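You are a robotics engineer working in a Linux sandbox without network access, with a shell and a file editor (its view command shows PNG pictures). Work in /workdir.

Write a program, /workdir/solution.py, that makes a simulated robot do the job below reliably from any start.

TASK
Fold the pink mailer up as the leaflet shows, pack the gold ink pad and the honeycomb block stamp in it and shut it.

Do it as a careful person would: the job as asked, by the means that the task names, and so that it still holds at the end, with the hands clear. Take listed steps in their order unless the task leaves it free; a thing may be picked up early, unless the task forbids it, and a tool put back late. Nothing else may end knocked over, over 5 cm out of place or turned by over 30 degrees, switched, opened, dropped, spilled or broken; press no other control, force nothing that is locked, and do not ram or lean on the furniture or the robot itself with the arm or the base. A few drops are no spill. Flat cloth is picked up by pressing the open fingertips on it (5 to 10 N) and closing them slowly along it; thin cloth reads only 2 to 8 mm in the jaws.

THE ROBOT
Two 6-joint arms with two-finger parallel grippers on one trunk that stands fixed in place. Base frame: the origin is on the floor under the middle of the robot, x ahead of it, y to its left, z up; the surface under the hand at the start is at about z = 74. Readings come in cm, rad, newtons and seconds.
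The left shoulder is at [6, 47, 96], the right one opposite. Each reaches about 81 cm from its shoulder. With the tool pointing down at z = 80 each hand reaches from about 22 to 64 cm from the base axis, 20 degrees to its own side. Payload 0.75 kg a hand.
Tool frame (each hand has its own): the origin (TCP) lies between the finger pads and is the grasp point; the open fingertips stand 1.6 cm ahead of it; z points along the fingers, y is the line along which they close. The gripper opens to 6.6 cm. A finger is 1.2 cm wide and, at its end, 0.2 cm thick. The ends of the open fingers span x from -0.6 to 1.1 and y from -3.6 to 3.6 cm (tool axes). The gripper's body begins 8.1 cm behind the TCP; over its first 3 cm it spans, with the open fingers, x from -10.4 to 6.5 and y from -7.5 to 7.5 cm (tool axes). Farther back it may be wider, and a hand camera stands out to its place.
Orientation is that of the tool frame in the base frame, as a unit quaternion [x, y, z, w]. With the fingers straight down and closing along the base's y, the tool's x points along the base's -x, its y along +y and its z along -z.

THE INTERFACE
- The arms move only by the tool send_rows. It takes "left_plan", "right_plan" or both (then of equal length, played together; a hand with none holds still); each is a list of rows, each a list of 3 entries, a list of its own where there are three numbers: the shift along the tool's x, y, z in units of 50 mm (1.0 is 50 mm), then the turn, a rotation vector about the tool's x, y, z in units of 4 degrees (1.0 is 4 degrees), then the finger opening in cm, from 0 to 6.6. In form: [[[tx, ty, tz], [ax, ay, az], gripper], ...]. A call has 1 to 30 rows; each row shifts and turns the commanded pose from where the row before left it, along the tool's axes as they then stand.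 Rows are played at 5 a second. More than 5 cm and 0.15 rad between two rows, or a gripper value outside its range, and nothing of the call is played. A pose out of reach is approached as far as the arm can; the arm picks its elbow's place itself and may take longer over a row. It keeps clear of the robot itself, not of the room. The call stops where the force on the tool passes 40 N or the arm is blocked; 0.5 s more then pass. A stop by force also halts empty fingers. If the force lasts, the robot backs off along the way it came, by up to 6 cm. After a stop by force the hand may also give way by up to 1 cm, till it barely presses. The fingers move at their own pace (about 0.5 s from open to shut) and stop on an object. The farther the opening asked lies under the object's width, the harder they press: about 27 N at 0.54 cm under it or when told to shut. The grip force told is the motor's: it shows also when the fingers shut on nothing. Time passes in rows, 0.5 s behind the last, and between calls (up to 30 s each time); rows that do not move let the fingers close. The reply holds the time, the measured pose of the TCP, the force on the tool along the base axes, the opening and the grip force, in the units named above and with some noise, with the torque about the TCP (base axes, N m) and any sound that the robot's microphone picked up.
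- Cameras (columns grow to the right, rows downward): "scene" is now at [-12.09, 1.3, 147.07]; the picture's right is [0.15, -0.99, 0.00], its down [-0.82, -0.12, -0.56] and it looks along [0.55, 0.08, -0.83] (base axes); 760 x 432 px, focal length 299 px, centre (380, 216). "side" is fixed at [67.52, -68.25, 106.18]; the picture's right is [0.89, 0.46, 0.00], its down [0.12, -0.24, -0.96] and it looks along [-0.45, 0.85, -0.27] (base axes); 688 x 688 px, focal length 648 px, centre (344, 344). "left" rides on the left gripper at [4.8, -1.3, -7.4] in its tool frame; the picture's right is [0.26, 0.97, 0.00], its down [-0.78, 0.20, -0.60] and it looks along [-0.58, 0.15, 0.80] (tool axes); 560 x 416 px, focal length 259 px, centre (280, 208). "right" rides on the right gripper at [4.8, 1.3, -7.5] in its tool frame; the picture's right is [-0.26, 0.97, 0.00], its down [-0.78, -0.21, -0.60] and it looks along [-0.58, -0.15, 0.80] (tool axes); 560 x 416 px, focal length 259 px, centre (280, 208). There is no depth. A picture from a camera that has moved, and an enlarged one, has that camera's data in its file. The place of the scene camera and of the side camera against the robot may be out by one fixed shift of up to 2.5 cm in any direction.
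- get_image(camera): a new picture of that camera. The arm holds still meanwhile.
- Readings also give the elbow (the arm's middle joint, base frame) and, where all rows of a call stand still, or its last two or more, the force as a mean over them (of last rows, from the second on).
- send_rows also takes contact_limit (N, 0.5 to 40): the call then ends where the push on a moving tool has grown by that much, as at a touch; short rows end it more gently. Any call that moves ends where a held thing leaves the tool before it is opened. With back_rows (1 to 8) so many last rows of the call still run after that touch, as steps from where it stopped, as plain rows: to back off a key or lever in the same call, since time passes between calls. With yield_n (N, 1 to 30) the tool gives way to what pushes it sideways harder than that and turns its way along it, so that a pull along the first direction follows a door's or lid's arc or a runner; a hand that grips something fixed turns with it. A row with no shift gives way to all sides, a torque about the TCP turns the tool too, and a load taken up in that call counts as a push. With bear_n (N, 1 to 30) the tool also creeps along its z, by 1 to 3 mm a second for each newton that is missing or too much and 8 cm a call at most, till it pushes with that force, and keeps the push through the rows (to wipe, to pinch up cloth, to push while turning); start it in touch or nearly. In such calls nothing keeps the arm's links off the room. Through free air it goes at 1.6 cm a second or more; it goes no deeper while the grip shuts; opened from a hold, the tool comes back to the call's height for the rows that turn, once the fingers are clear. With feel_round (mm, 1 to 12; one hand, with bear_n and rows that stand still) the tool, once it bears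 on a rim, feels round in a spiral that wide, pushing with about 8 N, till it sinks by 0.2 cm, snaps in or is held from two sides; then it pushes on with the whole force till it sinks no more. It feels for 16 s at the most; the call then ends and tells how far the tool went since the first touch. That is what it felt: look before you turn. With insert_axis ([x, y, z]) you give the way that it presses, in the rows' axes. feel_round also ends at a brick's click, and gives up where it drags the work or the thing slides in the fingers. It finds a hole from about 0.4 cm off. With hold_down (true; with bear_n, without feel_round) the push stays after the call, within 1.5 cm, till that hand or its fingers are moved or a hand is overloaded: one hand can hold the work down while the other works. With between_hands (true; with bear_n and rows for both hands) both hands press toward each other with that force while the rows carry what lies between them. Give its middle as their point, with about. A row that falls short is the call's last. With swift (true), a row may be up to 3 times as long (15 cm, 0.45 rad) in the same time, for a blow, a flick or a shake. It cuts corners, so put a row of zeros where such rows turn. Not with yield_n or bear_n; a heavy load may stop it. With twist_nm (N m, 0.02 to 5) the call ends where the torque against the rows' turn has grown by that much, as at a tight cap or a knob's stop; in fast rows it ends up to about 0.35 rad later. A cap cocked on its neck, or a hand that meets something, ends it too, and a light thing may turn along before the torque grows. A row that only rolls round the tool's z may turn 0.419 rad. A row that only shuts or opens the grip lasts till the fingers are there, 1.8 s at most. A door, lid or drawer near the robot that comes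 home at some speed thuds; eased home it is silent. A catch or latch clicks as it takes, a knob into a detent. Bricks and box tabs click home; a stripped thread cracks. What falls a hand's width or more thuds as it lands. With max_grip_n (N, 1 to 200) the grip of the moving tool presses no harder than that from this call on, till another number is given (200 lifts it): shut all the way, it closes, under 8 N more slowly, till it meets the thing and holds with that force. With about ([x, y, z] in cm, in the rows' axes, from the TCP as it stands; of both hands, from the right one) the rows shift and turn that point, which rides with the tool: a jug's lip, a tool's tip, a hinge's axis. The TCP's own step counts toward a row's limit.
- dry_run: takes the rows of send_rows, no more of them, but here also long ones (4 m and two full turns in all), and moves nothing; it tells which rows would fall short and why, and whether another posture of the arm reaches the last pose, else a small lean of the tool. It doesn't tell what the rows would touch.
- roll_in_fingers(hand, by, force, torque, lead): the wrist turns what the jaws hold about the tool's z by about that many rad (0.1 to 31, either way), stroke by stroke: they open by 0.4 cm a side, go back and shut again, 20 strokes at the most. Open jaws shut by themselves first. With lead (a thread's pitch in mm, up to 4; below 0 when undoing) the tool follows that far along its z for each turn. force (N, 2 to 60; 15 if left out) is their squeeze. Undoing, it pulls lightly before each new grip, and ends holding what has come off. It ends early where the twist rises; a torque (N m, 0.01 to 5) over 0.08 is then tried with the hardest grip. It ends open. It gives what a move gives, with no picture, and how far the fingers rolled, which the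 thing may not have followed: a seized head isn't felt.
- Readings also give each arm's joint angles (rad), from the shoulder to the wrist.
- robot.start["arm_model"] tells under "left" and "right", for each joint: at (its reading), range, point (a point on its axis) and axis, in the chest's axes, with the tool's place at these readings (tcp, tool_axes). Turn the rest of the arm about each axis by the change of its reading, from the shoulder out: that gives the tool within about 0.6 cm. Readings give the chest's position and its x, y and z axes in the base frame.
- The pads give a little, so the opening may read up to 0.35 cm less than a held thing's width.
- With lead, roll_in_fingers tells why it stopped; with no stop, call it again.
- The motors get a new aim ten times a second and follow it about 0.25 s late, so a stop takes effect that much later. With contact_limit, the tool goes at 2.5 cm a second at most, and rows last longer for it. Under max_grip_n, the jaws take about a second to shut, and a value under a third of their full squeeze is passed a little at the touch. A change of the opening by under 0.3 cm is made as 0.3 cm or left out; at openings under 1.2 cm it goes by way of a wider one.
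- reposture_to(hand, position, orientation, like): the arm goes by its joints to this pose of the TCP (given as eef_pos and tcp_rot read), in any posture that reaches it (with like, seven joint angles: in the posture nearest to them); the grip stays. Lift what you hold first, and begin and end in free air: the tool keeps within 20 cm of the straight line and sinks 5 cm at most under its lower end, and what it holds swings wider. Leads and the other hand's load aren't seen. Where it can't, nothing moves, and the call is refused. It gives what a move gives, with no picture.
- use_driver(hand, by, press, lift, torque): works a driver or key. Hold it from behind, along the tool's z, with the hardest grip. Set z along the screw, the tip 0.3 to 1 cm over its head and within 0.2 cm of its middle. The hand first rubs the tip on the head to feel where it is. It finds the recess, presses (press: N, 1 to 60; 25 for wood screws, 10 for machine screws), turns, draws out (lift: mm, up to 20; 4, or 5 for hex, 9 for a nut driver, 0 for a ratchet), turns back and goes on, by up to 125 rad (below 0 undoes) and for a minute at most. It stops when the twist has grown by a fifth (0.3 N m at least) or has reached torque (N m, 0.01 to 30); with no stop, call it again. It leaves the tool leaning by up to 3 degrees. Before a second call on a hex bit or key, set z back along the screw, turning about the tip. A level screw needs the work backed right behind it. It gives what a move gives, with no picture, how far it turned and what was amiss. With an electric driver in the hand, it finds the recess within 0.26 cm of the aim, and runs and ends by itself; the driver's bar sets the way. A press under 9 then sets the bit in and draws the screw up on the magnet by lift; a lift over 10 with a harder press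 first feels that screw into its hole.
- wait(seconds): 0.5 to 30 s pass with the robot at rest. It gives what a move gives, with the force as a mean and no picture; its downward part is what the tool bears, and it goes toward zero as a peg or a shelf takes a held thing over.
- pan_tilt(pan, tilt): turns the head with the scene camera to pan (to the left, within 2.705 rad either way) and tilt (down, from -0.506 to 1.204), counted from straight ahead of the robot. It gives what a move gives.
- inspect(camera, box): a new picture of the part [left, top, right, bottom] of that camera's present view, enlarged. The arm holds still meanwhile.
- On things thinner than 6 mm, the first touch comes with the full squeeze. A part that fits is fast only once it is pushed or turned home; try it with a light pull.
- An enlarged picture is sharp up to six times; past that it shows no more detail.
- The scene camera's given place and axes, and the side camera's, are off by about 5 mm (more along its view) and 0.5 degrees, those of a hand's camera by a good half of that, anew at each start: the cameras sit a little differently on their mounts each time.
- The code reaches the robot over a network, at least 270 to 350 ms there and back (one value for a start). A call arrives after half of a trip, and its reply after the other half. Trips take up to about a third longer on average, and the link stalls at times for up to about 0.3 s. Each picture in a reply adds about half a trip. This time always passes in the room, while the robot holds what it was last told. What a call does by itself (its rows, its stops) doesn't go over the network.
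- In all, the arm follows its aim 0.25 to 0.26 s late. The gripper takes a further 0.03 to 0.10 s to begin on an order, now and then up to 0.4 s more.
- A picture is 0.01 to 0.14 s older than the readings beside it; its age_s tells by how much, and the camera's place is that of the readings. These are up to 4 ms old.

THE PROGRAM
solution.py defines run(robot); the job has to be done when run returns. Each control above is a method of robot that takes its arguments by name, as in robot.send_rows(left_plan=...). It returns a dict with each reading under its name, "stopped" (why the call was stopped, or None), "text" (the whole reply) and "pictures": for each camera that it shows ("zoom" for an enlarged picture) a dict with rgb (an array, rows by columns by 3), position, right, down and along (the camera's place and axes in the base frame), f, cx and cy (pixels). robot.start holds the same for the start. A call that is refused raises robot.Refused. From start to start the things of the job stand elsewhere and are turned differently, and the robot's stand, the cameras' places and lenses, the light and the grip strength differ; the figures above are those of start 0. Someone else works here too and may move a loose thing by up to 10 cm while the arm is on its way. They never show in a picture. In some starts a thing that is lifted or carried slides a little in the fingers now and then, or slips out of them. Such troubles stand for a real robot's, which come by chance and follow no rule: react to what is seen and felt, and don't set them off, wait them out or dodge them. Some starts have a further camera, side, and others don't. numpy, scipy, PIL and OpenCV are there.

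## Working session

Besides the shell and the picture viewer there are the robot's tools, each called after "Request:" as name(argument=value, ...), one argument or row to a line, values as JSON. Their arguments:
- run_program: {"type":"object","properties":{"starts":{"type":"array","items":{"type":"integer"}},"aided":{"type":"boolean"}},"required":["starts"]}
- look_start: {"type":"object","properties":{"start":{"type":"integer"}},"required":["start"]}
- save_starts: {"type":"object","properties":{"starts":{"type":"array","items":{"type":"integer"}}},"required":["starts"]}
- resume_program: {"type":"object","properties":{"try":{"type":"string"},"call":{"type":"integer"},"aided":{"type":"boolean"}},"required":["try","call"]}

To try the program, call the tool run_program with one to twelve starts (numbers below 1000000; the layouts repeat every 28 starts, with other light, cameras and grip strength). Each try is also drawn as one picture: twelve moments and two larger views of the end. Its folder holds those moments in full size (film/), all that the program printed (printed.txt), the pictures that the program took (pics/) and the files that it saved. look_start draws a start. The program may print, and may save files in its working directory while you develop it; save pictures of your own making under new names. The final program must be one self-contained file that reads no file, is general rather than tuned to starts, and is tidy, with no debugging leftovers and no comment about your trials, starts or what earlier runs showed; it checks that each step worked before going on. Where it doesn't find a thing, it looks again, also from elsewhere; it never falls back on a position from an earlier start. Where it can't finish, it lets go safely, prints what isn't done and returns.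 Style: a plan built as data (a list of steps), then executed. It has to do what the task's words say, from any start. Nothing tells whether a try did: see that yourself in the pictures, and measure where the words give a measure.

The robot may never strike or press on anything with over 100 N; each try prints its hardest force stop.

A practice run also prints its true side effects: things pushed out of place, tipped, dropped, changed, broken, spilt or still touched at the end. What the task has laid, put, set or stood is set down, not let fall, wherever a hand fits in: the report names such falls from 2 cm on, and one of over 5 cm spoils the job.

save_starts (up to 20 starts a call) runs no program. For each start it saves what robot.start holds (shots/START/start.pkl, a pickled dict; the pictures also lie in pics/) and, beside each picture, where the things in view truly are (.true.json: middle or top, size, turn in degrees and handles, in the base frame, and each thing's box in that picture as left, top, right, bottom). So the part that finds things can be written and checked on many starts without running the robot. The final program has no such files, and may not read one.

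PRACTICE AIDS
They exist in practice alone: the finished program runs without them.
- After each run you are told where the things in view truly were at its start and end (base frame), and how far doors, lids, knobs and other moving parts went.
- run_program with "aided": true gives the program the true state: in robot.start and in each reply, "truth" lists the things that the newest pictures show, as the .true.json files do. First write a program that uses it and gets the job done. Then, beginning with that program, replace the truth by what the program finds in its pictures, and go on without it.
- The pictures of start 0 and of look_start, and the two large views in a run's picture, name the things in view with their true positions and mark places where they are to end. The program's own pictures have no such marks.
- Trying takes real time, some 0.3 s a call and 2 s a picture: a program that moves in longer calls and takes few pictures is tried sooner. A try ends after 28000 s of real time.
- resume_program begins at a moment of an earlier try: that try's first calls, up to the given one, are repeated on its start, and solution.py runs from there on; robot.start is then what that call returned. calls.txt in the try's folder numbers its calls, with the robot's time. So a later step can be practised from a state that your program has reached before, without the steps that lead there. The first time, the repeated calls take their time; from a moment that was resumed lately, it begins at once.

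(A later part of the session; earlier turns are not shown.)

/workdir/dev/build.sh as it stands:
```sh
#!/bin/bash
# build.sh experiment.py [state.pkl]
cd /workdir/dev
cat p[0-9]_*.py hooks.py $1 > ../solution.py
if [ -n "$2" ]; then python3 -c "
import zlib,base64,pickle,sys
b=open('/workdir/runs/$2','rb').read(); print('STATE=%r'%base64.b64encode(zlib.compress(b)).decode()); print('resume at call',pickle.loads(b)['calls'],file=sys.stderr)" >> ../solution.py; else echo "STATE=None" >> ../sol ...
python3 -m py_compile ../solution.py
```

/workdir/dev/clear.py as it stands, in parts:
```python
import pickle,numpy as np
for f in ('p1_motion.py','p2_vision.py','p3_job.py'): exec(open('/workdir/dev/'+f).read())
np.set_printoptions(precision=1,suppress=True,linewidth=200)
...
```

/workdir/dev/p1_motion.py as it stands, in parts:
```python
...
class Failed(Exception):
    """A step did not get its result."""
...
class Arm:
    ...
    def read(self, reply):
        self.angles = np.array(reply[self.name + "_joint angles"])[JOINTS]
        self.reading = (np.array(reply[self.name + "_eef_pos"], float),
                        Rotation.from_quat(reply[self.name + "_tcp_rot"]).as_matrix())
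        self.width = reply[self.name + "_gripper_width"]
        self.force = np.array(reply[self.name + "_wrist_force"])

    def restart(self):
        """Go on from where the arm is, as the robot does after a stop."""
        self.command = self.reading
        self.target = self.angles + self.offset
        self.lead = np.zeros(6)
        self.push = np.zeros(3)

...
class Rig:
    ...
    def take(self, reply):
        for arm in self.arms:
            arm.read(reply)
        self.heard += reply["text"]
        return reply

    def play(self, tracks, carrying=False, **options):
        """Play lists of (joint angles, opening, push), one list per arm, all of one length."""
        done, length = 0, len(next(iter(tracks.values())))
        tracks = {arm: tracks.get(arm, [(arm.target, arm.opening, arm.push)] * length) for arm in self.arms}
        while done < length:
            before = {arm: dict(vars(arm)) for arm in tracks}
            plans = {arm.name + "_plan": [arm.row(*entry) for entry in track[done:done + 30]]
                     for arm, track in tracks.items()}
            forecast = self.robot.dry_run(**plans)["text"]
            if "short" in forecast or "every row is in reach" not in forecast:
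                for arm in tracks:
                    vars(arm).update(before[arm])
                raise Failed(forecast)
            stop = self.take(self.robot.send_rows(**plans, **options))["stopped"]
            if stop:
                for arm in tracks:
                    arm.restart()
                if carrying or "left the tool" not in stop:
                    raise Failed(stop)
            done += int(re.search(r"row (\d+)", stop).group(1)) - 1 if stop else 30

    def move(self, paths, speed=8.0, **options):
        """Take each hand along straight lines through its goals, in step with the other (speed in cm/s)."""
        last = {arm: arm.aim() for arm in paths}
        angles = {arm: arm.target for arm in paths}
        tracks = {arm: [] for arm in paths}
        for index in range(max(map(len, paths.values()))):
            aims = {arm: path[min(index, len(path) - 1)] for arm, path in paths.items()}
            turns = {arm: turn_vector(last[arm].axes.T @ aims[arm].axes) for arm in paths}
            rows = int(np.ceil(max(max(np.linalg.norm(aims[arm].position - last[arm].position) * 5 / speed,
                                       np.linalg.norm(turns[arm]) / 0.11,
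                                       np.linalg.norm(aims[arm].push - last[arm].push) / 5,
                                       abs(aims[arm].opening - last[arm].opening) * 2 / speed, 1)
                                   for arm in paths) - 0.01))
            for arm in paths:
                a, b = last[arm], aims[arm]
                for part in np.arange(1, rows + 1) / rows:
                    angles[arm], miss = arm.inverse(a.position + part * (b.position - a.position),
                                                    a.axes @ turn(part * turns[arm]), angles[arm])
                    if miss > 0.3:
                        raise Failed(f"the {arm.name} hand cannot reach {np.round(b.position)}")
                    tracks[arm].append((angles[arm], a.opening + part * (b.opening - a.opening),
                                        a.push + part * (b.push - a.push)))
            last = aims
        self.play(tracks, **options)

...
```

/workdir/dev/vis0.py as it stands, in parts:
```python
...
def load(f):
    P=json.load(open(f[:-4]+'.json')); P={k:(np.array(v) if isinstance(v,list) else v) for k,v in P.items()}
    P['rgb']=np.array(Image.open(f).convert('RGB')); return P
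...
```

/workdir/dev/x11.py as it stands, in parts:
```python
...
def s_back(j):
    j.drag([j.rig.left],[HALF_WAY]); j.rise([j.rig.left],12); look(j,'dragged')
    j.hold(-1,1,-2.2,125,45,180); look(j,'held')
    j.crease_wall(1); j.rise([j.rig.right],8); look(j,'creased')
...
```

Request:
resume_program(
  try="051_start3",
  call=137,
  aided=true,
)

```text
start 3: the program ran to its end; ended at 288 s after 63 calls; force stops 1, the hardest at 40 N; side effects: parcel is still touched; parcel back is still touched; picture: runs/053_start3/film.png
truly, at the start (base frame, cm): pink mailer middle [29.5, 0.7, 74.1], turned -120.0 degrees; gold ink pad middle [39.5, 32.0, 74.9], turned 152.0 degrees; pink mailer inside top [29.8, 0.5, 74.3], turned -120.0 degrees; honeycomb block stamp middle [36.8, -35.5, 74.9], turned -96.0 degrees; pink mailer right lid wing middle [39.8, -17.2, 74.1], turned to 0.0 degrees (shut 90.0, open 0.0); pink mailer right back ear middle [31.4, -13.8, 74.1], turned to 0.0 degrees (shut 90.0, open 0.0); pink mailer lid middle [44.9, -8.1, 74.1], turned to -0.0 degrees (shut 90.0, open 0.0); pink mailer left front ear middle [27.6, 15.2, 74.1], turned to -0.0 degrees (shut 90.0, open 0.0); pink mailer left outer wall middle [35.6, 11.5, 74.1], turned to -0.0 degrees (shut 90.0, open 0.0); pink mailer left wall top middle [37.3, 14.4, 74.1], turned to 0.0 degrees (shut 90.0, open 0.0); pink mailer back wall middle [37.3, -3.7, 74.1], turned to -0.0 degrees (shut 90.0, open 0.0); pink mailer left inner wall middle [39.0, 17.3, 74.1], turned to 0.0 degrees (shut 90.0, open 0.0); pink mailer tuck flap middle [52.2, -12.3, 74.1], turned to -0.0 degrees (shut 90.0, open 0.0); pink mailer right outer wall middle [23.3, -10.1,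 74.1], turned to -0.0 degrees (shut 90.0, open 0.0); pink mailer right wall top middle [21.7, -13.0, 74.1], turned to 0.0 degrees (shut 90.0, open 0.0); pink mailer right inner wall middle [20.0, -15.9, 74.1], turned to 0.0 degrees (shut 90.0, open 0.0)
truly, at the end (base frame, cm): pink mailer middle [37.5, -1.5, 74.1], turned -92.0 degrees; gold ink pad middle [36.3, 36.6, 74.9], turned 90.0 degrees; pink mailer inside top [37.9, -1.5, 74.3], turned -92.0 degrees; honeycomb block stamp middle [36.8, -35.5, 74.9], turned -96.0 degrees; pink mailer right back ear middle [41.3, -13.2, 76.6], turned to -2.6 degrees (shut 90.0, open 0.0); pink mailer right outer wall middle [37.0, -13.8, 74.2], turned to 0.3 degrees (shut 90.0, open 0.0); pink mailer front wall middle [28.6, -1.1, 74.2], turned to 1.0 degrees (shut 90.0, open 0.0); pink mailer right lid wing middle [36.5, -11.9, 84.2], turned to -7.6 degrees (shut 90.0, open 0.0); pink mailer right wall top middle [36.8, -17.2, 74.2], turned to -0.0 degrees (shut 90.0, open 0.0); pink mailer back wall middle [41.6, -1.6, 76.7], turned to 124.6 degrees (shut 90.0, open 0.0); pink mailer lid middle [36.7, -1.4, 83.9], turned to -0.5 degrees (shut 90.0, open 0.0); pink mailer right inner wall middle [36.7, -20.6, 74.2], turned to -0.0 degrees (shut 90.0, open 0.0); pink mailer left front ear middle [29.1, 10.5, 74.2], turned to 0.1 degrees (shut 90.0, open 0.0); pink mailer left outer wall middle [38.0, 10.9, 74.2], turned to 0.5 degrees (shut 90.0, open 0.0); pink mailer right front ear middle [28.2, -12.7, 74.2], turned to 0.1 degrees (shut 90.0, open 0.0); pink mailer left lid wing middle [37.1, 9.0, 84.0], turned to 0.1 degrees (shut 90.0, open 0.0)
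truly, parts that move: pink mailer right lid wing turns from 90 (shut) to 0 (open) degrees: 0 at the start, -21.2 to 1 on the way, -7.6 at the end; pink mailer right back ear turns from 90 (shut) to 0 (open) degrees: 0 at the start, -12.7 to 44.6 on the way, -2.6 at the end; pink mailer lid turns from 90 (shut) to 0 (open) degrees: -0 at the start, -8.8 to -0 on the way, -0.5 at the end; pink mailer left front ear turns from 90 (shut) to 0 (open) degrees: -0 at the start, -0 to 0.1 on the way, 0.1 at the end; pink mailer left outer wall turns from 90 (shut) to 0 (open) degrees: -0 at the start, -0 to 0.5 on the way, 0.5 at the end; pink mailer left wall top turns from 90 (shut) to 0 (open) degrees: 0 at the start, 0 to 0 on the way, -0 at the end; pink mailer back wall turns from 90 (shut) to 0 (open) degrees: -0 at the start, -0 to 134.4 on the way, 124.6 at the end; pink mailer left inner wall turns from 90 (shut) to 0 (open) degrees: 0 at the start, 0 to 0 on the way, -0 at the end
Frame(x=np.float64(27.28742681365466), y=np.float64(1.123362741866516), yaw=np.float64(-96.46579289018781)) [-0.01  0.16 -0.3 ]
142 held[] |  | 27.3 1.0 74.1 -96 t0 
155 pried[] | Rbe=16 | 27.4 1.0 74.1 -95 t0 
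168 lifted[] | B=41 Rbe=20 | 27.4 0.9 74.1 -95 t0 
SAVED slid call 168
170 drag |  | 27.4 0.9 74.1 -95 t0 l[-0.2 -4.   0.6] e[-0.  -0.   0.2] F[-8 -3 16] w6.53
172 drag | B=38 | 29.6 -0.1 74.1 -94 t0 l[ 0.6 -1.3  0.5] e[ 0.6 -0.3  0.2] F[-7 -8 11] w6.60
174 drag | B=36 | 32.4 -0.1 74.1 -93 t0 l[0.2 1.9 0.5] e[ 0.6 -0.2  0.2] F[-5 -7  6] w6.60
176 drag |  | 34.7 -0.5 74.1 -91 t0 l[0.4 4.5 0.6] e[ 0.8 -0.5  0.2] F[ -6 -10  10] w6.60
178 drag |  | 37.6 -0.8 74.1 -90 t0 l[0.4 7.7 0.4] e[ 0.8 -0.5  0.1] F[ -7 -10  11] w6.60
180 drag |  | 37.8 -0.8 74.1 -90 t0 l[0.4 7.9 0.5] e[ 0.9 -0.4  0.1] F[ 8  2 11] w6.60
182 drag |  | 37.8 -0.9 74.1 -90 t0 l[0.5 7.9 0.5] e[0.2 0.1 0.2] F[-11  -8  14] w6.53
184 rise |  | 37.8 -0.9 74.1 -90 t0 l[-0.  -3.7  9.5] e[ 0.   0.1 -0.9] F[ 1  0 -4] w6.60
185 dragged[] |  | 37.8 -0.9 74.1 -90 t0 
189 hold |  | 37.9 -1.0 74.1 -90 t0 l[-0.9 -2.5  0.6] e[ 0.1 -0.3 -0.1] F[-8 -6 24] w6.58
190 held[] |  | 37.9 -1.0 74.1 -90 t0 
194 crease_wall | B=38 Rbe=32 | 37.9 -1.0 74.1 -90 t0 r[ 6.5 10.5  3.9] e[0.7 0.7 0. ] F[ 5 -6  4] w4.54
196 crease_wall | B=92 lid=-8 Rbe=-13 Rwing=-21 | 37.6 -1.3 74.1 -92 t0 r[8.3 5.1 4.4] e[ 0.9  0.5 -0.1] F[-1 13 -3] w0.77
198 crease_wall | B=134 Rbe=-2 Rwing=-8 | 37.5 -1.4 74.1 -92 t0 r[8.4 0.4 2.2] e[0.4 0.9 0.7] F[ 0  7 17] w5.52
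  [200] stopped in row 2 (left hand): the force on the tool passed its limit at 40 N (the readings are from after the stop); the commanded pose is now the measured one
200 crease_wall | B=125 lid=0 | 37.5 -1.5 74.1 -92 t0 r[8.4 1.1 2.6] e[0. 0. 0.] F[-2  4  1] w4.75
FAILED stopped in row 2 (left hand): the force on the tool passed its limit at 40 N (the readings are from after the stop); the commanded pose is now the measured one [('experiment', 1097), ('s_back', 1058), ('crease_wall', 716), ('go', 631), ('move', 1023), ('move', 230), ('play', 204)]
```

```bash
cd /workdir/dev; python3 - <<'E'
import pickle,numpy as np
np.set_printoptions(precision=1,suppress=True)
L=pickle.load(open('/workdir/runs/053_start3/log.pkl','rb'))
for e in L[-7:]: print(np.array(e['left'][6]),np.array(e['left'][7]),np.degrees(e['left'][5]))
s=open('p1_motion.py').read()
def cut(s,a,b,new):
    i=s.index(a); k=s.index(b,i) if b else len(s); return s[:i]+new+s[k:]
s=cut(s,"    def play(","    def move(",'''    def play(self, tracks, carrying=False, **options):
        """Play lists of (joint angles, opening, push), one list per arm, all of one length.

        After a stop the rest is played with lighter pushes; the third stop ends it."""
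        done, stops, length = 0, 0, len(next(iter(tracks.values())))
        tracks = {arm: tracks.get(arm, [(arm.target, arm.opening, arm.push)] * length) for arm in self.arms}
        ease = 1.0
        while done < length:
            before = {arm: dict(vars(arm)) for arm in tracks}
            plans = {arm.name + "_plan": [arm.row(angles, opening, ease * push)
                                          for angles, opening, push in track[done:done + 30]]
                     for arm, track in tracks.items()}
            forecast = self.robot.dry_run(**plans)["text"]
            if "short" in forecast or "every row is in reach" not in forecast:
                for arm in tracks:
                    vars(arm).update(before[arm])
                raise Failed(forecast)
            stop = self.take(self.robot.send_rows(**plans, **options))["stopped"]
            if not stop:
                done += 30
                continue
            for arm in tracks:
                arm.restart()
            stops += 1
            row = re.search(r"row (\\d+)", stop)
            if carrying or stops > 2 or not row:
                raise Failed(stop)
            done += int(row.group(1)) - 1
            ease *= 1 if "left the tool" in stop else 0.6

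''')
open('p1_motion.py','w').write(s)
E
sed -i 's/j.hold(-1,1,-2.2,125,45,180)/j.hold(-1,1,-2.2,125,45,180,OPEN,13)/' x11.py; ./build.sh x11.py 053_start3/st_slid.pkl
```

```text
[ 2.9 -6.5 -3.3] [ 0.1 -0.1  0.1] [ 66.1  26.8   0.  103.4 -67.6  24.  -90.5]
[-5.7  7.7 23.5] [ 0.2 -0.3  0.3] [  66.    41.7    0.   103.1 -103.5   21.8  -51.4]
[-4.5  6.8 23.3] [ 0.2 -0.3  0.4] [  66.    41.7    0.   103.2 -103.8   21.8  -51.2]
[-4.4  6.6 24.7] [ 0.1 -0.3  0.3] [  66.    41.7    0.   103.1 -103.8   21.8  -51.2]
[-4.2  5.6 21.4] [ 0.  -0.3  0.1] [  66.2   41.8    0.   103.  -104.    21.6  -51.2]
[-2.6  4.7 20.6] [-0.1 -0.3 -0.1] [  66.3   41.8    0.   102.9 -104.2   21.5  -51.4]
[-2.   3.2  3.3] [-0.1  0.  -0.1] [  66.3   41.7    0.   102.9 -103.8   21.5  -51.8]resume at call 168
```

Request:
resume_program(
  try="053_start3",
  call=168,
  aided=true,
)

```text
start 3: the program ran to its end; ended at 924 s after 477 calls; force stops 0; side effects: none; picture: runs/054_start3/film.png
truly, at the start (base frame, cm): pink mailer middle [29.5, 0.7, 74.1], turned -120.0 degrees; gold ink pad middle [39.5, 32.0, 74.9], turned 152.0 degrees; pink mailer inside top [29.8, 0.5, 74.3], turned -120.0 degrees; honeycomb block stamp middle [36.8, -35.5, 74.9], turned -96.0 degrees; pink mailer right lid wing middle [39.8, -17.2, 74.1], turned to 0.0 degrees (shut 90.0, open 0.0); pink mailer right back ear middle [31.4, -13.8, 74.1], turned to 0.0 degrees (shut 90.0, open 0.0); pink mailer lid middle [44.9, -8.1, 74.1], turned to -0.0 degrees (shut 90.0, open 0.0); pink mailer left front ear middle [27.6, 15.2, 74.1], turned to -0.0 degrees (shut 90.0, open 0.0); pink mailer left outer wall middle [35.6, 11.5, 74.1], turned to -0.0 degrees (shut 90.0, open 0.0); pink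 mailer left wall top middle [37.3, 14.4, 74.1], turned to 0.0 degrees (shut 90.0, open 0.0); pink mailer back wall middle [37.3, -3.7, 74.1], turned to -0.0 degrees (shut 90.0, open 0.0); pink mailer left inner wall middle [39.0, 17.3, 74.1], turned to 0.0 degrees (shut 90.0, open 0.0); pink mailer tuck flap middle [52.2, -12.3, 74.1], turned to -0.0 degrees (shut 90.0, open 0.0); pink mailer right outer wall middle [23.3, -10.1, 74.1], turned to -0.0 degrees (shut 90.0, open 0.0); pink mailer right wall top middle [21.7, -13.0, 74.1], turned to 0.0 degrees (shut 90.0, open 0.0); pink mailer right inner wall middle [20.0, -15.9, 74.1], turned to 0.0 degrees (shut 90.0, open 0.0)
truly, at the end (base frame, cm): pink mailer middle [35.8, -0.5, 74.1], turned -86.0 degrees; gold ink pad middle [36.5, 2.7, 75.2], turned 92.0 degrees; pink mailer inside top [36.2, -0.4, 74.3], turned -86.0 degrees; honeycomb block stamp middle [36.9, -4.1, 75.2], turned -87.0 degrees; pink mailer right wall top middle [36.5, -9.5, 80.3], turned to 80.3 degrees (shut 90.0, open 0.0); pink mailer left wall top middle [35.1, 8.5, 80.3], turned to 80.4 degrees (shut 90.0, open 0.0); pink mailer right front ear middle [33.2, -9.7, 77.1], turned to 89.5 degrees (shut 90.0, open 0.0); pink mailer right outer wall middle [36.6, -9.8, 77.2], turned to 89.6 degrees (shut 90.0, open 0.0); pink mailer left outer wall middle [35.1, 8.9, 77.2], turned to 89.6 degrees (shut 90.0, open 0.0); pink mailer left front ear middle [31.8, 8.3, 77.1], turned to 89.5 degrees (shut 90.0, open 0.0); pink mailer right inner wall middle [36.5, -9.1, 77.4], turned to 99.0 degrees (shut 90.0, open 0.0); pink mailer left inner wall middle [35.2, 8.1, 77.4], turned to 98.8 degrees (shut 90.0, open 0.0); pink mailer right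 lid wing middle [36.5, -8.5, 77.8], turned to 93.8 degrees (shut 90.0, open 0.0); pink mailer left back ear middle [38.3, 8.8, 77.0], turned to 89.5 degrees (shut 90.0, open 0.0); pink mailer left lid wing middle [35.2, 7.5, 77.8], turned to 95.9 degrees (shut 90.0, open 0.0); pink mailer right back ear middle [39.7, -9.2, 77.0], turned to 89.5 degrees (shut 90.0, open 0.0)
truly, parts that move: pink mailer right lid wing turns from 90 (shut) to 0 (open) degrees: 0 at the start, -21.1 to 172 on the way, 93.8 at the end; pink mailer right back ear turns from 90 (shut) to 0 (open) degrees: 0 at the start, -9.9 to 141.5 on the way, 89.5 at the end; pink mailer lid turns from 90 (shut) to 0 (open) degrees: -0 at the start, -8.6 to 91.2 on the way, 91.1 at the end; pink mailer left front ear turns from 90 (shut) to 0 (open) degrees: -0 at the start, -15.4 to 155.4 on the way, 89.5 at the end; pink mailer left outer wall turns from 90 (shut) to 0 (open) degrees: -0 at the start, -0.2 to 90.4 on the way, 89.6 at the end; pink mailer left wall top turns from 90 (shut) to 0 (open) degrees: 0 at the start, -0.1 to 99.1 on the way, 80.4 at the end; pink mailer back wall turns from 90 (shut) to 0 (open) degrees: -0 at the start, -0 to 133.9 on the way, 91.2 at the end; pink mailer left inner wall turns from 90 (shut) to 0 (open) degrees: 0 at the start, -0.5 to 118.4 on the way, 98.8 at the end
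.5  0.5] e[ 0.1 -0.2 -0.2] F[-7 -4 18] w6.58
190 held[] |  | 38.0 -0.8 74.1 -90 t0 
194 crease_wall | Rbe=32 | 38.0 -0.8 74.1 -90 t0 r[ 6.6 10.4  3.9] e[0.8 0.6 0. ] F[ 7 -6  3] w4.56
196 crease_wall | B=89 lid=-6 Rbe=-10 Rwing=-21 | 37.6 -1.1 74.1 -92 t0 r[8.2 4.9 4.1] e[ 0.8  0.3 -0.4] F[-4 14  0] w1.01
198 crease_wall | B=134 lid=-8 Rbe=-2 Rwing=-8 | 37.5 -1.2 74.1 -93 t0 r[8.4 0.4 2.2] e[0.4 0.8 0.6] F[ 1  5 18] w5.14
200 crease_wall | B=66 | 37.5 -1.2 74.1 -93 t0 r[16.4  6.2  5.1] e[ 0.3 -0.2 -0.1] F[-2  5 -5] w4.51
202 rise |  | 37.5 -1.2 74.1 -93 t0 r[16.3  6.1  6.9] e[ 0.2 -0.2 -0.1] F[-3  5 -5] w4.51
203 creased[] |  | 37.5 -1.2 74.1 -93 t0 
SAVED back call 203
216 dragged[] | B=63 lid=0 | 41.1 -0.7 74.1 -93 t0 
221 held[] |  | 41.1 -0.7 74.1 -93 t0 
234 pried[] | Rfe=22 | 41.3 -0.6 74.1 -94 t0 
245 lifted[] | F=49 | 41.6 -0.5 74.1 -96 t0 
260 creased[B,F] | F?=74 Lfe=-6 Rfe=0 | 41.3 0.1 74.1 -95 t0 
SAVED front call 260
265 held[] |  | 41.3 0.1 74.1 -95 t0 
276 ear[] | B=54 Rbe=73 | 41.4 0.0 74.1 -95 t0 
291 ears[B,F] | F?=63 Rfe=73 | 41.1 0.5 74.1 -95 t0 
296 held[] |  | 41.1 0.5 74.1 -95 t0 
307 ear[] | Lbe=76 | 41.1 0.5 74.1 -95 t0 
322 ears[B,F] | Lfe=81 | 41.0 0.2 74.1 -95 t0 
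SAVED ears call 322
327 held[] |  | 41.0 0.2 74.1 -95 t0 
342 nudged[] | B=64 F=75 | 40.9 0.3 74.1 -95 t0 
SAVED nudged call 342
347 held[] |  | 40.9 0.3 74.1 -95 t0 
366 raised[] | B=62 F=70 Rout=44 Rtop=13 | 41.0 0.2 74.1 -95 t0 
375 started[] | F=68 Rbe=96 Rfe=96 Rin=8 Rout=92 Rtop=24 | 41.0 0.8 74.1 -95 t0 
385 drawn | B=83 Rbe=90 Rfe=90 Rout=90 | 41.1 1.4 74.2 -96 t0 
  [391] heard: click, click
400 rolled[] | B=87 F=87 Lbe=61 Lfe=68 Rin=100 Rtop=81 | 41.1 1.3 74.2 -95 t0 
SAVED right call 400
407 spread[] | Lbe?=164 Lfe=87 | 41.0 1.2 74.2 -95 t0 
426 raised[] | Lbe?=90 Lfe?=90 Lin=2 Lout?=90 Ltop=17 | 41.0 0.9 74.2 -95 t0 
  [442] heard: click, click
453 rolled[B,F] | B?=89 Lin=99 Ltop=80 | 41.3 0.6 74.1 -96 t0 
SAVED box call 453
479 pad[B,F] | F?=89 | 41.2 0.8 74.1 -97 t0 
505 stamp[B,F] |  | 41.0 0.3 74.1 -95 t0 
SAVED packed call 505
520 dragged[] |  | 35.3 -0.1 74.1 -89 t0 
535 tuck[] | lid?=-2 tuck?=114 | 35.4 0.0 74.1 -90 t0 
566 wing[B,F] | Rwing=94 tuck?=58 | 35.4 0.2 74.1 -89 t0 
571 held[] | lid?=0 tuck?=64 | 35.6 0.3 74.2 -89 t0 
602 wing[B,F] | Lwing=96 lid?=-2 tuck?=56 | 35.5 0.1 74.1 -89 t0 
SAVED wings call 602
636 entered | B=91 lid=70 tuck=103 | 36.1 0.0 74.1 -86 t0 
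645 shut[B,F] | lid?=91 tuck?=88 | 35.8 -0.5 74.1 -86 t0 
SAVED shut call 645
```

```bash
cd /workdir/dev; sed -i "s/^VERBOSE=.*/VERBOSE=()/; s/^    print(j.frame,getattr.*//" x11.py; ./build.sh x11.py
```

```text
(no output)
```

Request:
run_program(
  starts=[12,19,20],
  aided=true,
)

```text
start 12: the program ran to its end; ended at 146 s after 89 calls; force stops 0; side effects: none; picture: runs/055_start12/film.png
truly, at the start (base frame, cm): pink mailer middle [29.6, -13.9, 74.1], turned -97.0 degrees; gold ink pad middle [37.4, 27.8, 74.9], turned -120.0 degrees; pink mailer inside top [30.0, -13.9, 74.3], turned -97.0 degrees; honeycomb block stamp middle [35.0, -39.7, 74.9], turned 128.0 degrees; pink mailer left wall top middle [31.5, 1.8, 74.1], turned to 0.0 degrees (shut 90.0, open 0.0); pink mailer left inner wall middle [31.9, 5.1, 74.1], turned to 0.0 degrees (shut 90.0, open 0.0); pink mailer left outer wall middle [31.1, -1.6, 74.1], turned to -0.0 degrees (shut 90.0, open 0.0); pink mailer left front ear middle [22.2, -1.3, 74.1], turned to -0.0 degrees (shut 90.0, open 0.0); pink mailer right lid wing middle [46.0, -26.4, 74.1], turned to 0.0 degrees (shut 90.0, open 0.0); pink mailer left back ear middle [39.7, -3.4, 74.1], turned to 0.0 degrees (shut 90.0, open 0.0); pink mailer right back ear middle [37.0, -26.5, 74.1], turned to 0.0 degrees (shut 90.0, open 0.0); pink mailer right inner wall middle [27.3, -32.9, 74.1], turned to 0.0 degrees (shut 90.0, open 0.0); pink mailer front wall middle [20.7, -12.8, 74.1], turned to 0.0 degrees (shut 90.0, open 0.0); pink mailer right wall top middle [27.7, -29.6, 74.1], turned to 0.0 degrees (shut 90.0, open 0.0); pink mailer right outer wall middle [28.1, -26.2, 74.1], turned to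 -0.0 degrees (shut 90.0, open 0.0); pink mailer back wall middle [38.5, -15.0, 74.1], turned to -0.0 degrees (shut 90.0, open 0.0)
truly, at the end (base frame, cm): pink mailer middle [29.6, -13.9, 74.1], turned -97.0 degrees; gold ink pad middle [37.4, 27.8, 74.9], turned -120.0 degrees; pink mailer inside top [30.0, -13.9, 74.3], turned -97.0 degrees; honeycomb block stamp middle [35.0, -39.7, 74.9], turned 128.0 degrees; pink mailer right inner wall middle [27.3, -32.9, 74.1], turned to 0.0 degrees (shut 90.0, open 0.0); pink mailer right wall top middle [27.7, -29.6, 74.1], turned to 0.0 degrees (shut 90.0, open 0.0); pink mailer right outer wall middle [28.1, -26.2, 74.1], turned to -0.0 degrees (shut 90.0, open 0.0); pink mailer right back ear middle [37.0, -26.5, 74.1], turned to 0.0 degrees (shut 90.0, open 0.0); pink mailer right front ear middle [19.4, -24.3, 74.1], turned to -0.0 degrees (shut 90.0, open 0.0); pink mailer right lid wing middle [46.0, -26.4, 74.1], turned to 0.0 degrees (shut 90.0, open 0.0); pink mailer back wall middle [38.5, -15.0, 74.1], turned to -0.0 degrees (shut 90.0, open 0.0); pink mailer front wall middle [20.7, -12.8, 74.1], turned to 0.0 degrees (shut 90.0, open 0.0); pink mailer lid middle [47.2, -16.0, 74.1], turned to -0.0 degrees (shut 90.0, open 0.0); napkin middle [58.1, 51.1, 76.7], its own corners [[47.9, 61.7, 78.5], [51.7, 48.0, 74.0], [67.2, 41.5, 74.8], [73.1, 49.6, 75.5]], 23% lying open; pink mailer left inner wall middle [31.9, 5.1, 74.1], turned to 0.0 degrees (shut 90.0, open 0.0); pink mailer tuck flap middle [55.6, -17.0, 74.1], turned to -0.0 degrees (shut 90.0, open 0.0)
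truly, parts that move: pink mailer left wall top turns from 90 (shut) to 0 (open) degrees: 0 at the start, 0 to 0 on the way, 0 at the end; pink mailer left inner wall turns from 90 (shut) to 0 (open) degrees: 0 at the start, 0 to 0 on the way, 0 at the end; pink mailer left outer wall turns from 90 (shut) to 0 (open) degrees: -0 at the start, -0 to -0 on the way, -0 at the end; pink mailer left front ear turns from 90 (shut) to 0 (open) degrees: -0 at the start, -0 to -0 on the way, -0 at the end; pink mailer right lid wing turns from 90 (shut) to 0 (open) degrees: 0 at the start, 0 to 0 on the way, 0 at the end; pink mailer left back ear turns from 90 (shut) to 0 (open) degrees: 0 at the start, 0 to 0 on the way, 0 at the end; pink mailer right back ear turns from 90 (shut) to 0 (open) degrees: 0 at the start, 0 to 0 on the way, 0 at the end; pink mailer right inner wall turns from 90 (shut) to 0 (open) degrees: 0 at the start, 0 to 0 on the way, 0 at the end
89 start[] |  | 29.6 -13.9 74.1 -97 t0 
FAILED the left hand cannot reach [37. 28. 86.] [('experiment', 1106), ('s_flat', 1056), ('set_aside', 847), ('pick', 834), ('swing', 256)]

start 19: the program ran to its end; ended at 272 s after 174 calls; force stops 1, the hardest at 40 N; side effects: parcel is still touched; picture: runs/055_start19/film.png
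truly, at the start (base frame, cm): pink mailer middle [30.8, 8.0, 74.1], turned -105.0 degrees; gold ink pad middle [47.1, 34.5, 74.9], turned 77.0 degrees; pink mailer inside top [31.2, 7.9, 74.3], turned -105.0 degrees; honeycomb block stamp middle [37.5, -25.7, 74.9], turned 162.0 degrees; pink mailer right outer wall middle [27.6, -4.0, 74.1], turned to -0.0 degrees (shut 90.0, open 0.0); pink mailer right wall top middle [26.7, -7.2, 74.1], turned to 0.0 degrees (shut 90.0, open 0.0); pink mailer right inner wall middle [25.8, -10.5, 74.1], turned to 0.0 degrees (shut 90.0, open 0.0); pink mailer right back ear middle [36.3, -5.5, 74.1], turned to 0.0 degrees (shut 90.0, open 0.0); pink mailer left wall top middle [34.9, 23.2, 74.1], turned to 0.0 degrees (shut 90.0, open 0.0); pink mailer left inner wall middle [35.8, 26.4, 74.1], turned to 0.0 degrees (shut 90.0, open 0.0); pink mailer left outer wall middle [34.1, 20.0, 74.1], turned to -0.0 degrees (shut 90.0, open 0.0); pink mailer right front ear middle [19.3, -0.9, 74.1], turned to -0.0 degrees (shut 90.0, open 0.0); pink mailer left front ear middle [25.3, 21.5, 74.1], turned to -0.0 degrees (shut 90.0, open 0.0); pink mailer left back ear middle [42.4, 16.9, 74.1], turned to 0.0 degrees (shut 90.0, open 0.0); pink mailer back wall middle [39.5, 5.6, 74.1], turned to -0.0 degrees (shut 90.0, open 0.0); pink mailer front wall middle [22.2, 10.3, 74.1], turned to 0.0 degrees (shut 90.0, open 0.0)
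truly, at the end (base frame, cm): pink mailer middle [27.2, 1.8, 74.1], turned -91.0 degrees; gold ink pad middle [47.1, 34.5, 74.9], turned 77.0 degrees; pink mailer inside top [27.6, 1.8, 74.3], turned -91.0 degrees; honeycomb block stamp middle [35.1, -36.4, 74.9], turned 90.0 degrees; pink mailer front wall middle [18.3, 1.9, 74.2], turned to 0.9 degrees (shut 90.0, open 0.0); pink mailer right back ear middle [35.9, -9.4, 75.7], turned to 35.5 degrees (shut 90.0, open 0.0); pink mailer right inner wall middle [27.0, -17.3, 74.2], turned to 0.0 degrees (shut 90.0, open 0.0); pink mailer right wall top middle [27.0, -14.0, 74.2], turned to 0.0 degrees (shut 90.0, open 0.0); pink mailer left front ear middle [18.5, 13.5, 74.2], turned to 0.1 degrees (shut 90.0, open 0.0); pink mailer left outer wall middle [27.3, 14.2, 74.2], turned to 0.3 degrees (shut 90.0, open 0.0); pink mailer back wall middle [36.2, 1.7, 74.2], turned to 0.2 degrees (shut 90.0, open 0.0); pink mailer right outer wall middle [27.1, -10.6, 74.2], turned to 0.3 degrees (shut 90.0, open 0.0); pink mailer right front ear middle [18.3, -9.7, 74.2], turned to 0.0 degrees (shut 90.0, open 0.0); pink mailer right lid wing middle [44.9, -8.9, 74.2], turned to 0.1 degrees (shut 90.0, open 0.0); pink mailer left wall top middle [27.4, 17.6, 74.2], turned to -0.1 degrees (shut 90.0, open 0.0); pink mailer left back ear middle [36.1, 13.3, 74.2], turned to 0.3 degrees (shut 90.0, open 0.0)
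truly, parts that move: pink mailer right outer wall turns from 90 (shut) to 0 (open) degrees: -0 at the start, -0 to 0.3 on the way, 0.3 at the end; pink mailer right wall top turns from 90 (shut) to 0 (open) degrees: 0 at the start, 0 to 0 on the way, 0 at the end; pink mailer right inner wall turns from 90 (shut) to 0 (open) degrees: 0 at the start, 0 to 0 on the way, 0 at the end; pink mailer right back ear turns from 90 (shut) to 0 (open) degrees: 0 at the start, -0.1 to 50.2 on the way, 35.5 at the end; pink mailer left wall top turns from 90 (shut) to 0 (open) degrees: 0 at the start, -0.1 to 0 on the way, -0.1 at the end; pink mailer left inner wall turns from 90 (shut) to 0 (open) degrees: 0 at the start, 0 to 0 on the way, -0 at the end; pink mailer left outer wall turns from 90 (shut) to 0 (open) degrees: -0 at the start, -0 to 0.4 on the way, 0.3 at the end; pink mailer right front ear turns from 90 (shut) to 0 (open) degrees: -0 at the start, -0 to -0 on the way, 0 at the end
89 start[] |  | 30.8 8.0 74.1 -105 t0 
139 square[B,F] |  | 27.3 1.8 74.2 -94 t0 
SAVED flat call 139
144 held[] |  | 27.3 1.8 74.1 -94 t0 
157 pried[] | Rbe=12 | 27.3 2.0 74.1 -91 t0 
  [161] stopped in row 9 (right hand): the force on the tool passed its limit at 40 N (the readings are from after the stop); the commanded pose is now the measured one
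172 lifted[] | Rbe=36 | 27.2 1.8 74.1 -91 t0 
STOP at s_slid

start 20: the program ran to its end; ended at 379 s after 255 calls; force stops 0; side effects: parcel is still touched; parcel right front ear is still touched; picture: runs/055_start20/film.png
truly, at the start (base frame, cm): pink mailer middle [28.2, 12.9, 74.1], turned -125.0 degrees; gold ink pad middle [39.7, 41.1, 74.9], turned 39.0 degrees; pink mailer inside top [28.6, 12.7, 74.3], turned -125.0 degrees; honeycomb block stamp middle [31.2, -18.0, 74.9], turned 4.0 degrees; pink mailer back wall middle [35.6, 7.8, 74.1], turned to -0.0 degrees (shut 90.0, open 0.0); pink mailer right back ear middle [28.7, -1.6, 74.1], turned to 0.0 degrees (shut 90.0, open 0.0); pink mailer right lid wing middle [36.8, -5.9, 74.1], turned to 0.0 degrees (shut 90.0, open 0.0); pink mailer lid middle [42.7, 2.7, 74.1], turned to -0.0 degrees (shut 90.0, open 0.0); pink mailer right outer wall middle [21.1, 2.8, 74.1], turned to -0.0 degrees (shut 90.0, open 0.0); pink mailer tuck flap middle [49.6, -2.2, 74.1], turned to -0.0 degrees (shut 90.0, open 0.0); pink mailer right wall top middle [19.1, 0.0, 74.1], turned to 0.0 degrees (shut 90.0, open 0.0); pink mailer left lid wing middle [48.8, 11.2, 74.1], turned to 0.0 degrees (shut 90.0, open 0.0); pink mailer left back ear middle [42.1, 17.3, 74.1], turned to 0.0 degrees (shut 90.0, open 0.0); pink mailer right inner wall middle [17.2, -2.7, 74.1], turned to 0.0 degrees (shut 90.0, open 0.0); pink mailer left outer wall middle [35.4, 23.1, 74.1], turned to -0.0 degrees (shut 90.0, open 0.0); pink mailer front wall middle [21.0, 18.1, 74.1], turned to 0.0 degrees (shut 90.0, open 0.0)
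truly, at the end (base frame, cm): pink mailer middle [40.7, 0.1, 74.1], turned -100.0 degrees; gold ink pad middle [39.7, 41.1, 74.9], turned 39.0 degrees; pink mailer inside top [41.1, 0.0, 74.3], turned -100.0 degrees; honeycomb block stamp middle [35.6, -36.6, 74.9], turned 89.0 degrees; pink mailer right front ear middle [31.9, -9.8, 77.2], turned to 30.7 degrees (shut 90.0, open 0.0); pink mailer back wall middle [48.0, -1.2, 76.8], turned to 59.2 degrees (shut 90.0, open 0.0); pink mailer front wall middle [32.8, 1.4, 76.3], turned to 46.6 degrees (shut 90.0, open 0.0); pink mailer left outer wall middle [42.8, 12.3, 74.2], turned to 0.0 degrees (shut 90.0, open 0.0); pink mailer left back ear middle [49.9, 10.3, 76.7], turned to -0.2 degrees (shut 90.0, open 0.0); pink mailer right outer wall middle [38.6, -12.1, 74.1], turned to 0.0 degrees (shut 90.0, open 0.0); pink mailer lid middle [52.5, -2.0, 84.3], turned to -0.2 degrees (shut 90.0, open 0.0); pink mailer right wall top middle [38.0, -15.5, 74.2], turned to 0.0 degrees (shut 90.0, open 0.0); pink mailer left front ear middle [34.9, 12.9, 76.3], turned to 0.8 degrees (shut 90.0, open 0.0); pink mailer left wall top middle [43.4, 15.6, 74.2], turned to -0.0 degrees (shut 90.0, open 0.0); pink mailer right back ear middle [46.0, -12.6, 76.6], turned to -1.3 degrees (shut 90.0, open 0.0); pink mailer right inner wall middle [37.4, -18.7, 74.2], turned to 0.0 degrees (shut 90.0, open 0.0)
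truly, parts that move: pink mailer back wall turns from 90 (shut) to 0 (open) degrees: -0 at the start, -0 to 132.4 on the way, 59.2 at the end; pink mailer right back ear turns from 90 (shut) to 0 (open) degrees: 0 at the start, -12.5 to 44.7 on the way, -1.3 at the end; pink mailer right lid wing turns from 90 (shut) to 0 (open) degrees: 0 at the start, -26 to 0.1 on the way, -12.7 at the end; pink mailer lid turns from 90 (shut) to 0 (open) degrees: -0 at the start, -7.5 to -0 on the way, -0.2 at the end; pink mailer right outer wall turns from 90 (shut) to 0 (open) degrees: -0 at the start, -0 to 0.5 on the way, 0 at the end; pink mailer tuck flap turns from 90 (shut) to 0 (open) degrees: -0 at the start, -0 to -0 on the way, -0 at the end; pink mailer right wall top turns from 90 (shut) to 0 (open) degrees: 0 at the start, 0 to 0 on the way, 0 at the end; pink mailer left lid wing turns from 90 (shut) to 0 (open) degrees: 0 at the start, 0 to 0.1 on the way, 0.1 at the end
89 start[] |  | 28.2 12.9 74.1 -125 t0 
141 square[B,F] |  | 26.6 1.7 74.2 -96 t0 
SAVED flat call 141
146 held[] |  | 26.6 1.7 74.1 -96 t0 
159 pried[] | Rbe=14 | 26.6 1.9 74.1 -93 t0 
172 lifted[] | B=42 Rbe=21 | 26.6 1.9 74.1 -92 t0 
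SAVED slid call 172
191 dragged[] | B=37 | 36.5 -0.1 74.1 -89 t0 
196 held[] |  | 36.5 -0.2 74.1 -89 t0 
209 creased[] | B=66 lid?=-8 Rbe=-1 Rwing=-13 | 35.9 -0.7 74.1 -93 t0 
SAVED back call 209
222 dragged[] | B=59 lid=0 | 40.2 -0.1 74.1 -98 t0 
227 held[] |  | 40.2 -0.1 74.1 -98 t0 
240 pried[] | Rfe=16 | 40.5 0.0 74.1 -99 t0 
251 lifted[] | F=45 Rfe=19 | 40.7 0.1 74.1 -100 t0 
FAILED the right hand cannot reach [33. -7. 80.] [('experiment', 1106), ('s_front', 1074), ('crease_wall', 721), ('go', 640), ('move', 235)]
```

```bash
cd /workdir/dev; python3 - <<'E'
import pickle,glob,cv2,numpy as np
fs=sorted(glob.glob('/workdir/runs/053_start3/ob_*.pkl'))[:3]+sorted(glob.glob('/workdir/runs/054_start3/ob_*.pkl'))
T=[]
for f in fs:
    d=pickle.load(open(f,'rb')); im=cv2.imdecode(d['jpg'],1); h,w=im.shape[:2]
    im=cv2.resize(im[:,(w-int(h*1.15))//2:(w+int(h*1.15))//2],(330,287),interpolation=cv2.INTER_AREA); cv2.putText(im,f.split('ob_')[1][:-4],(3,14),0,.5,(255,255,0),1); T.append(im)
print(len(T),h,w)
while len(T)%6: T.append(T[0]*0)
cv2.imwrite('m1.png',np.vstack([np.hstack(T[i:i+6]) for i in range(0,len(T),6)])[...,::-1])
E
```

```text
34 432 760
```

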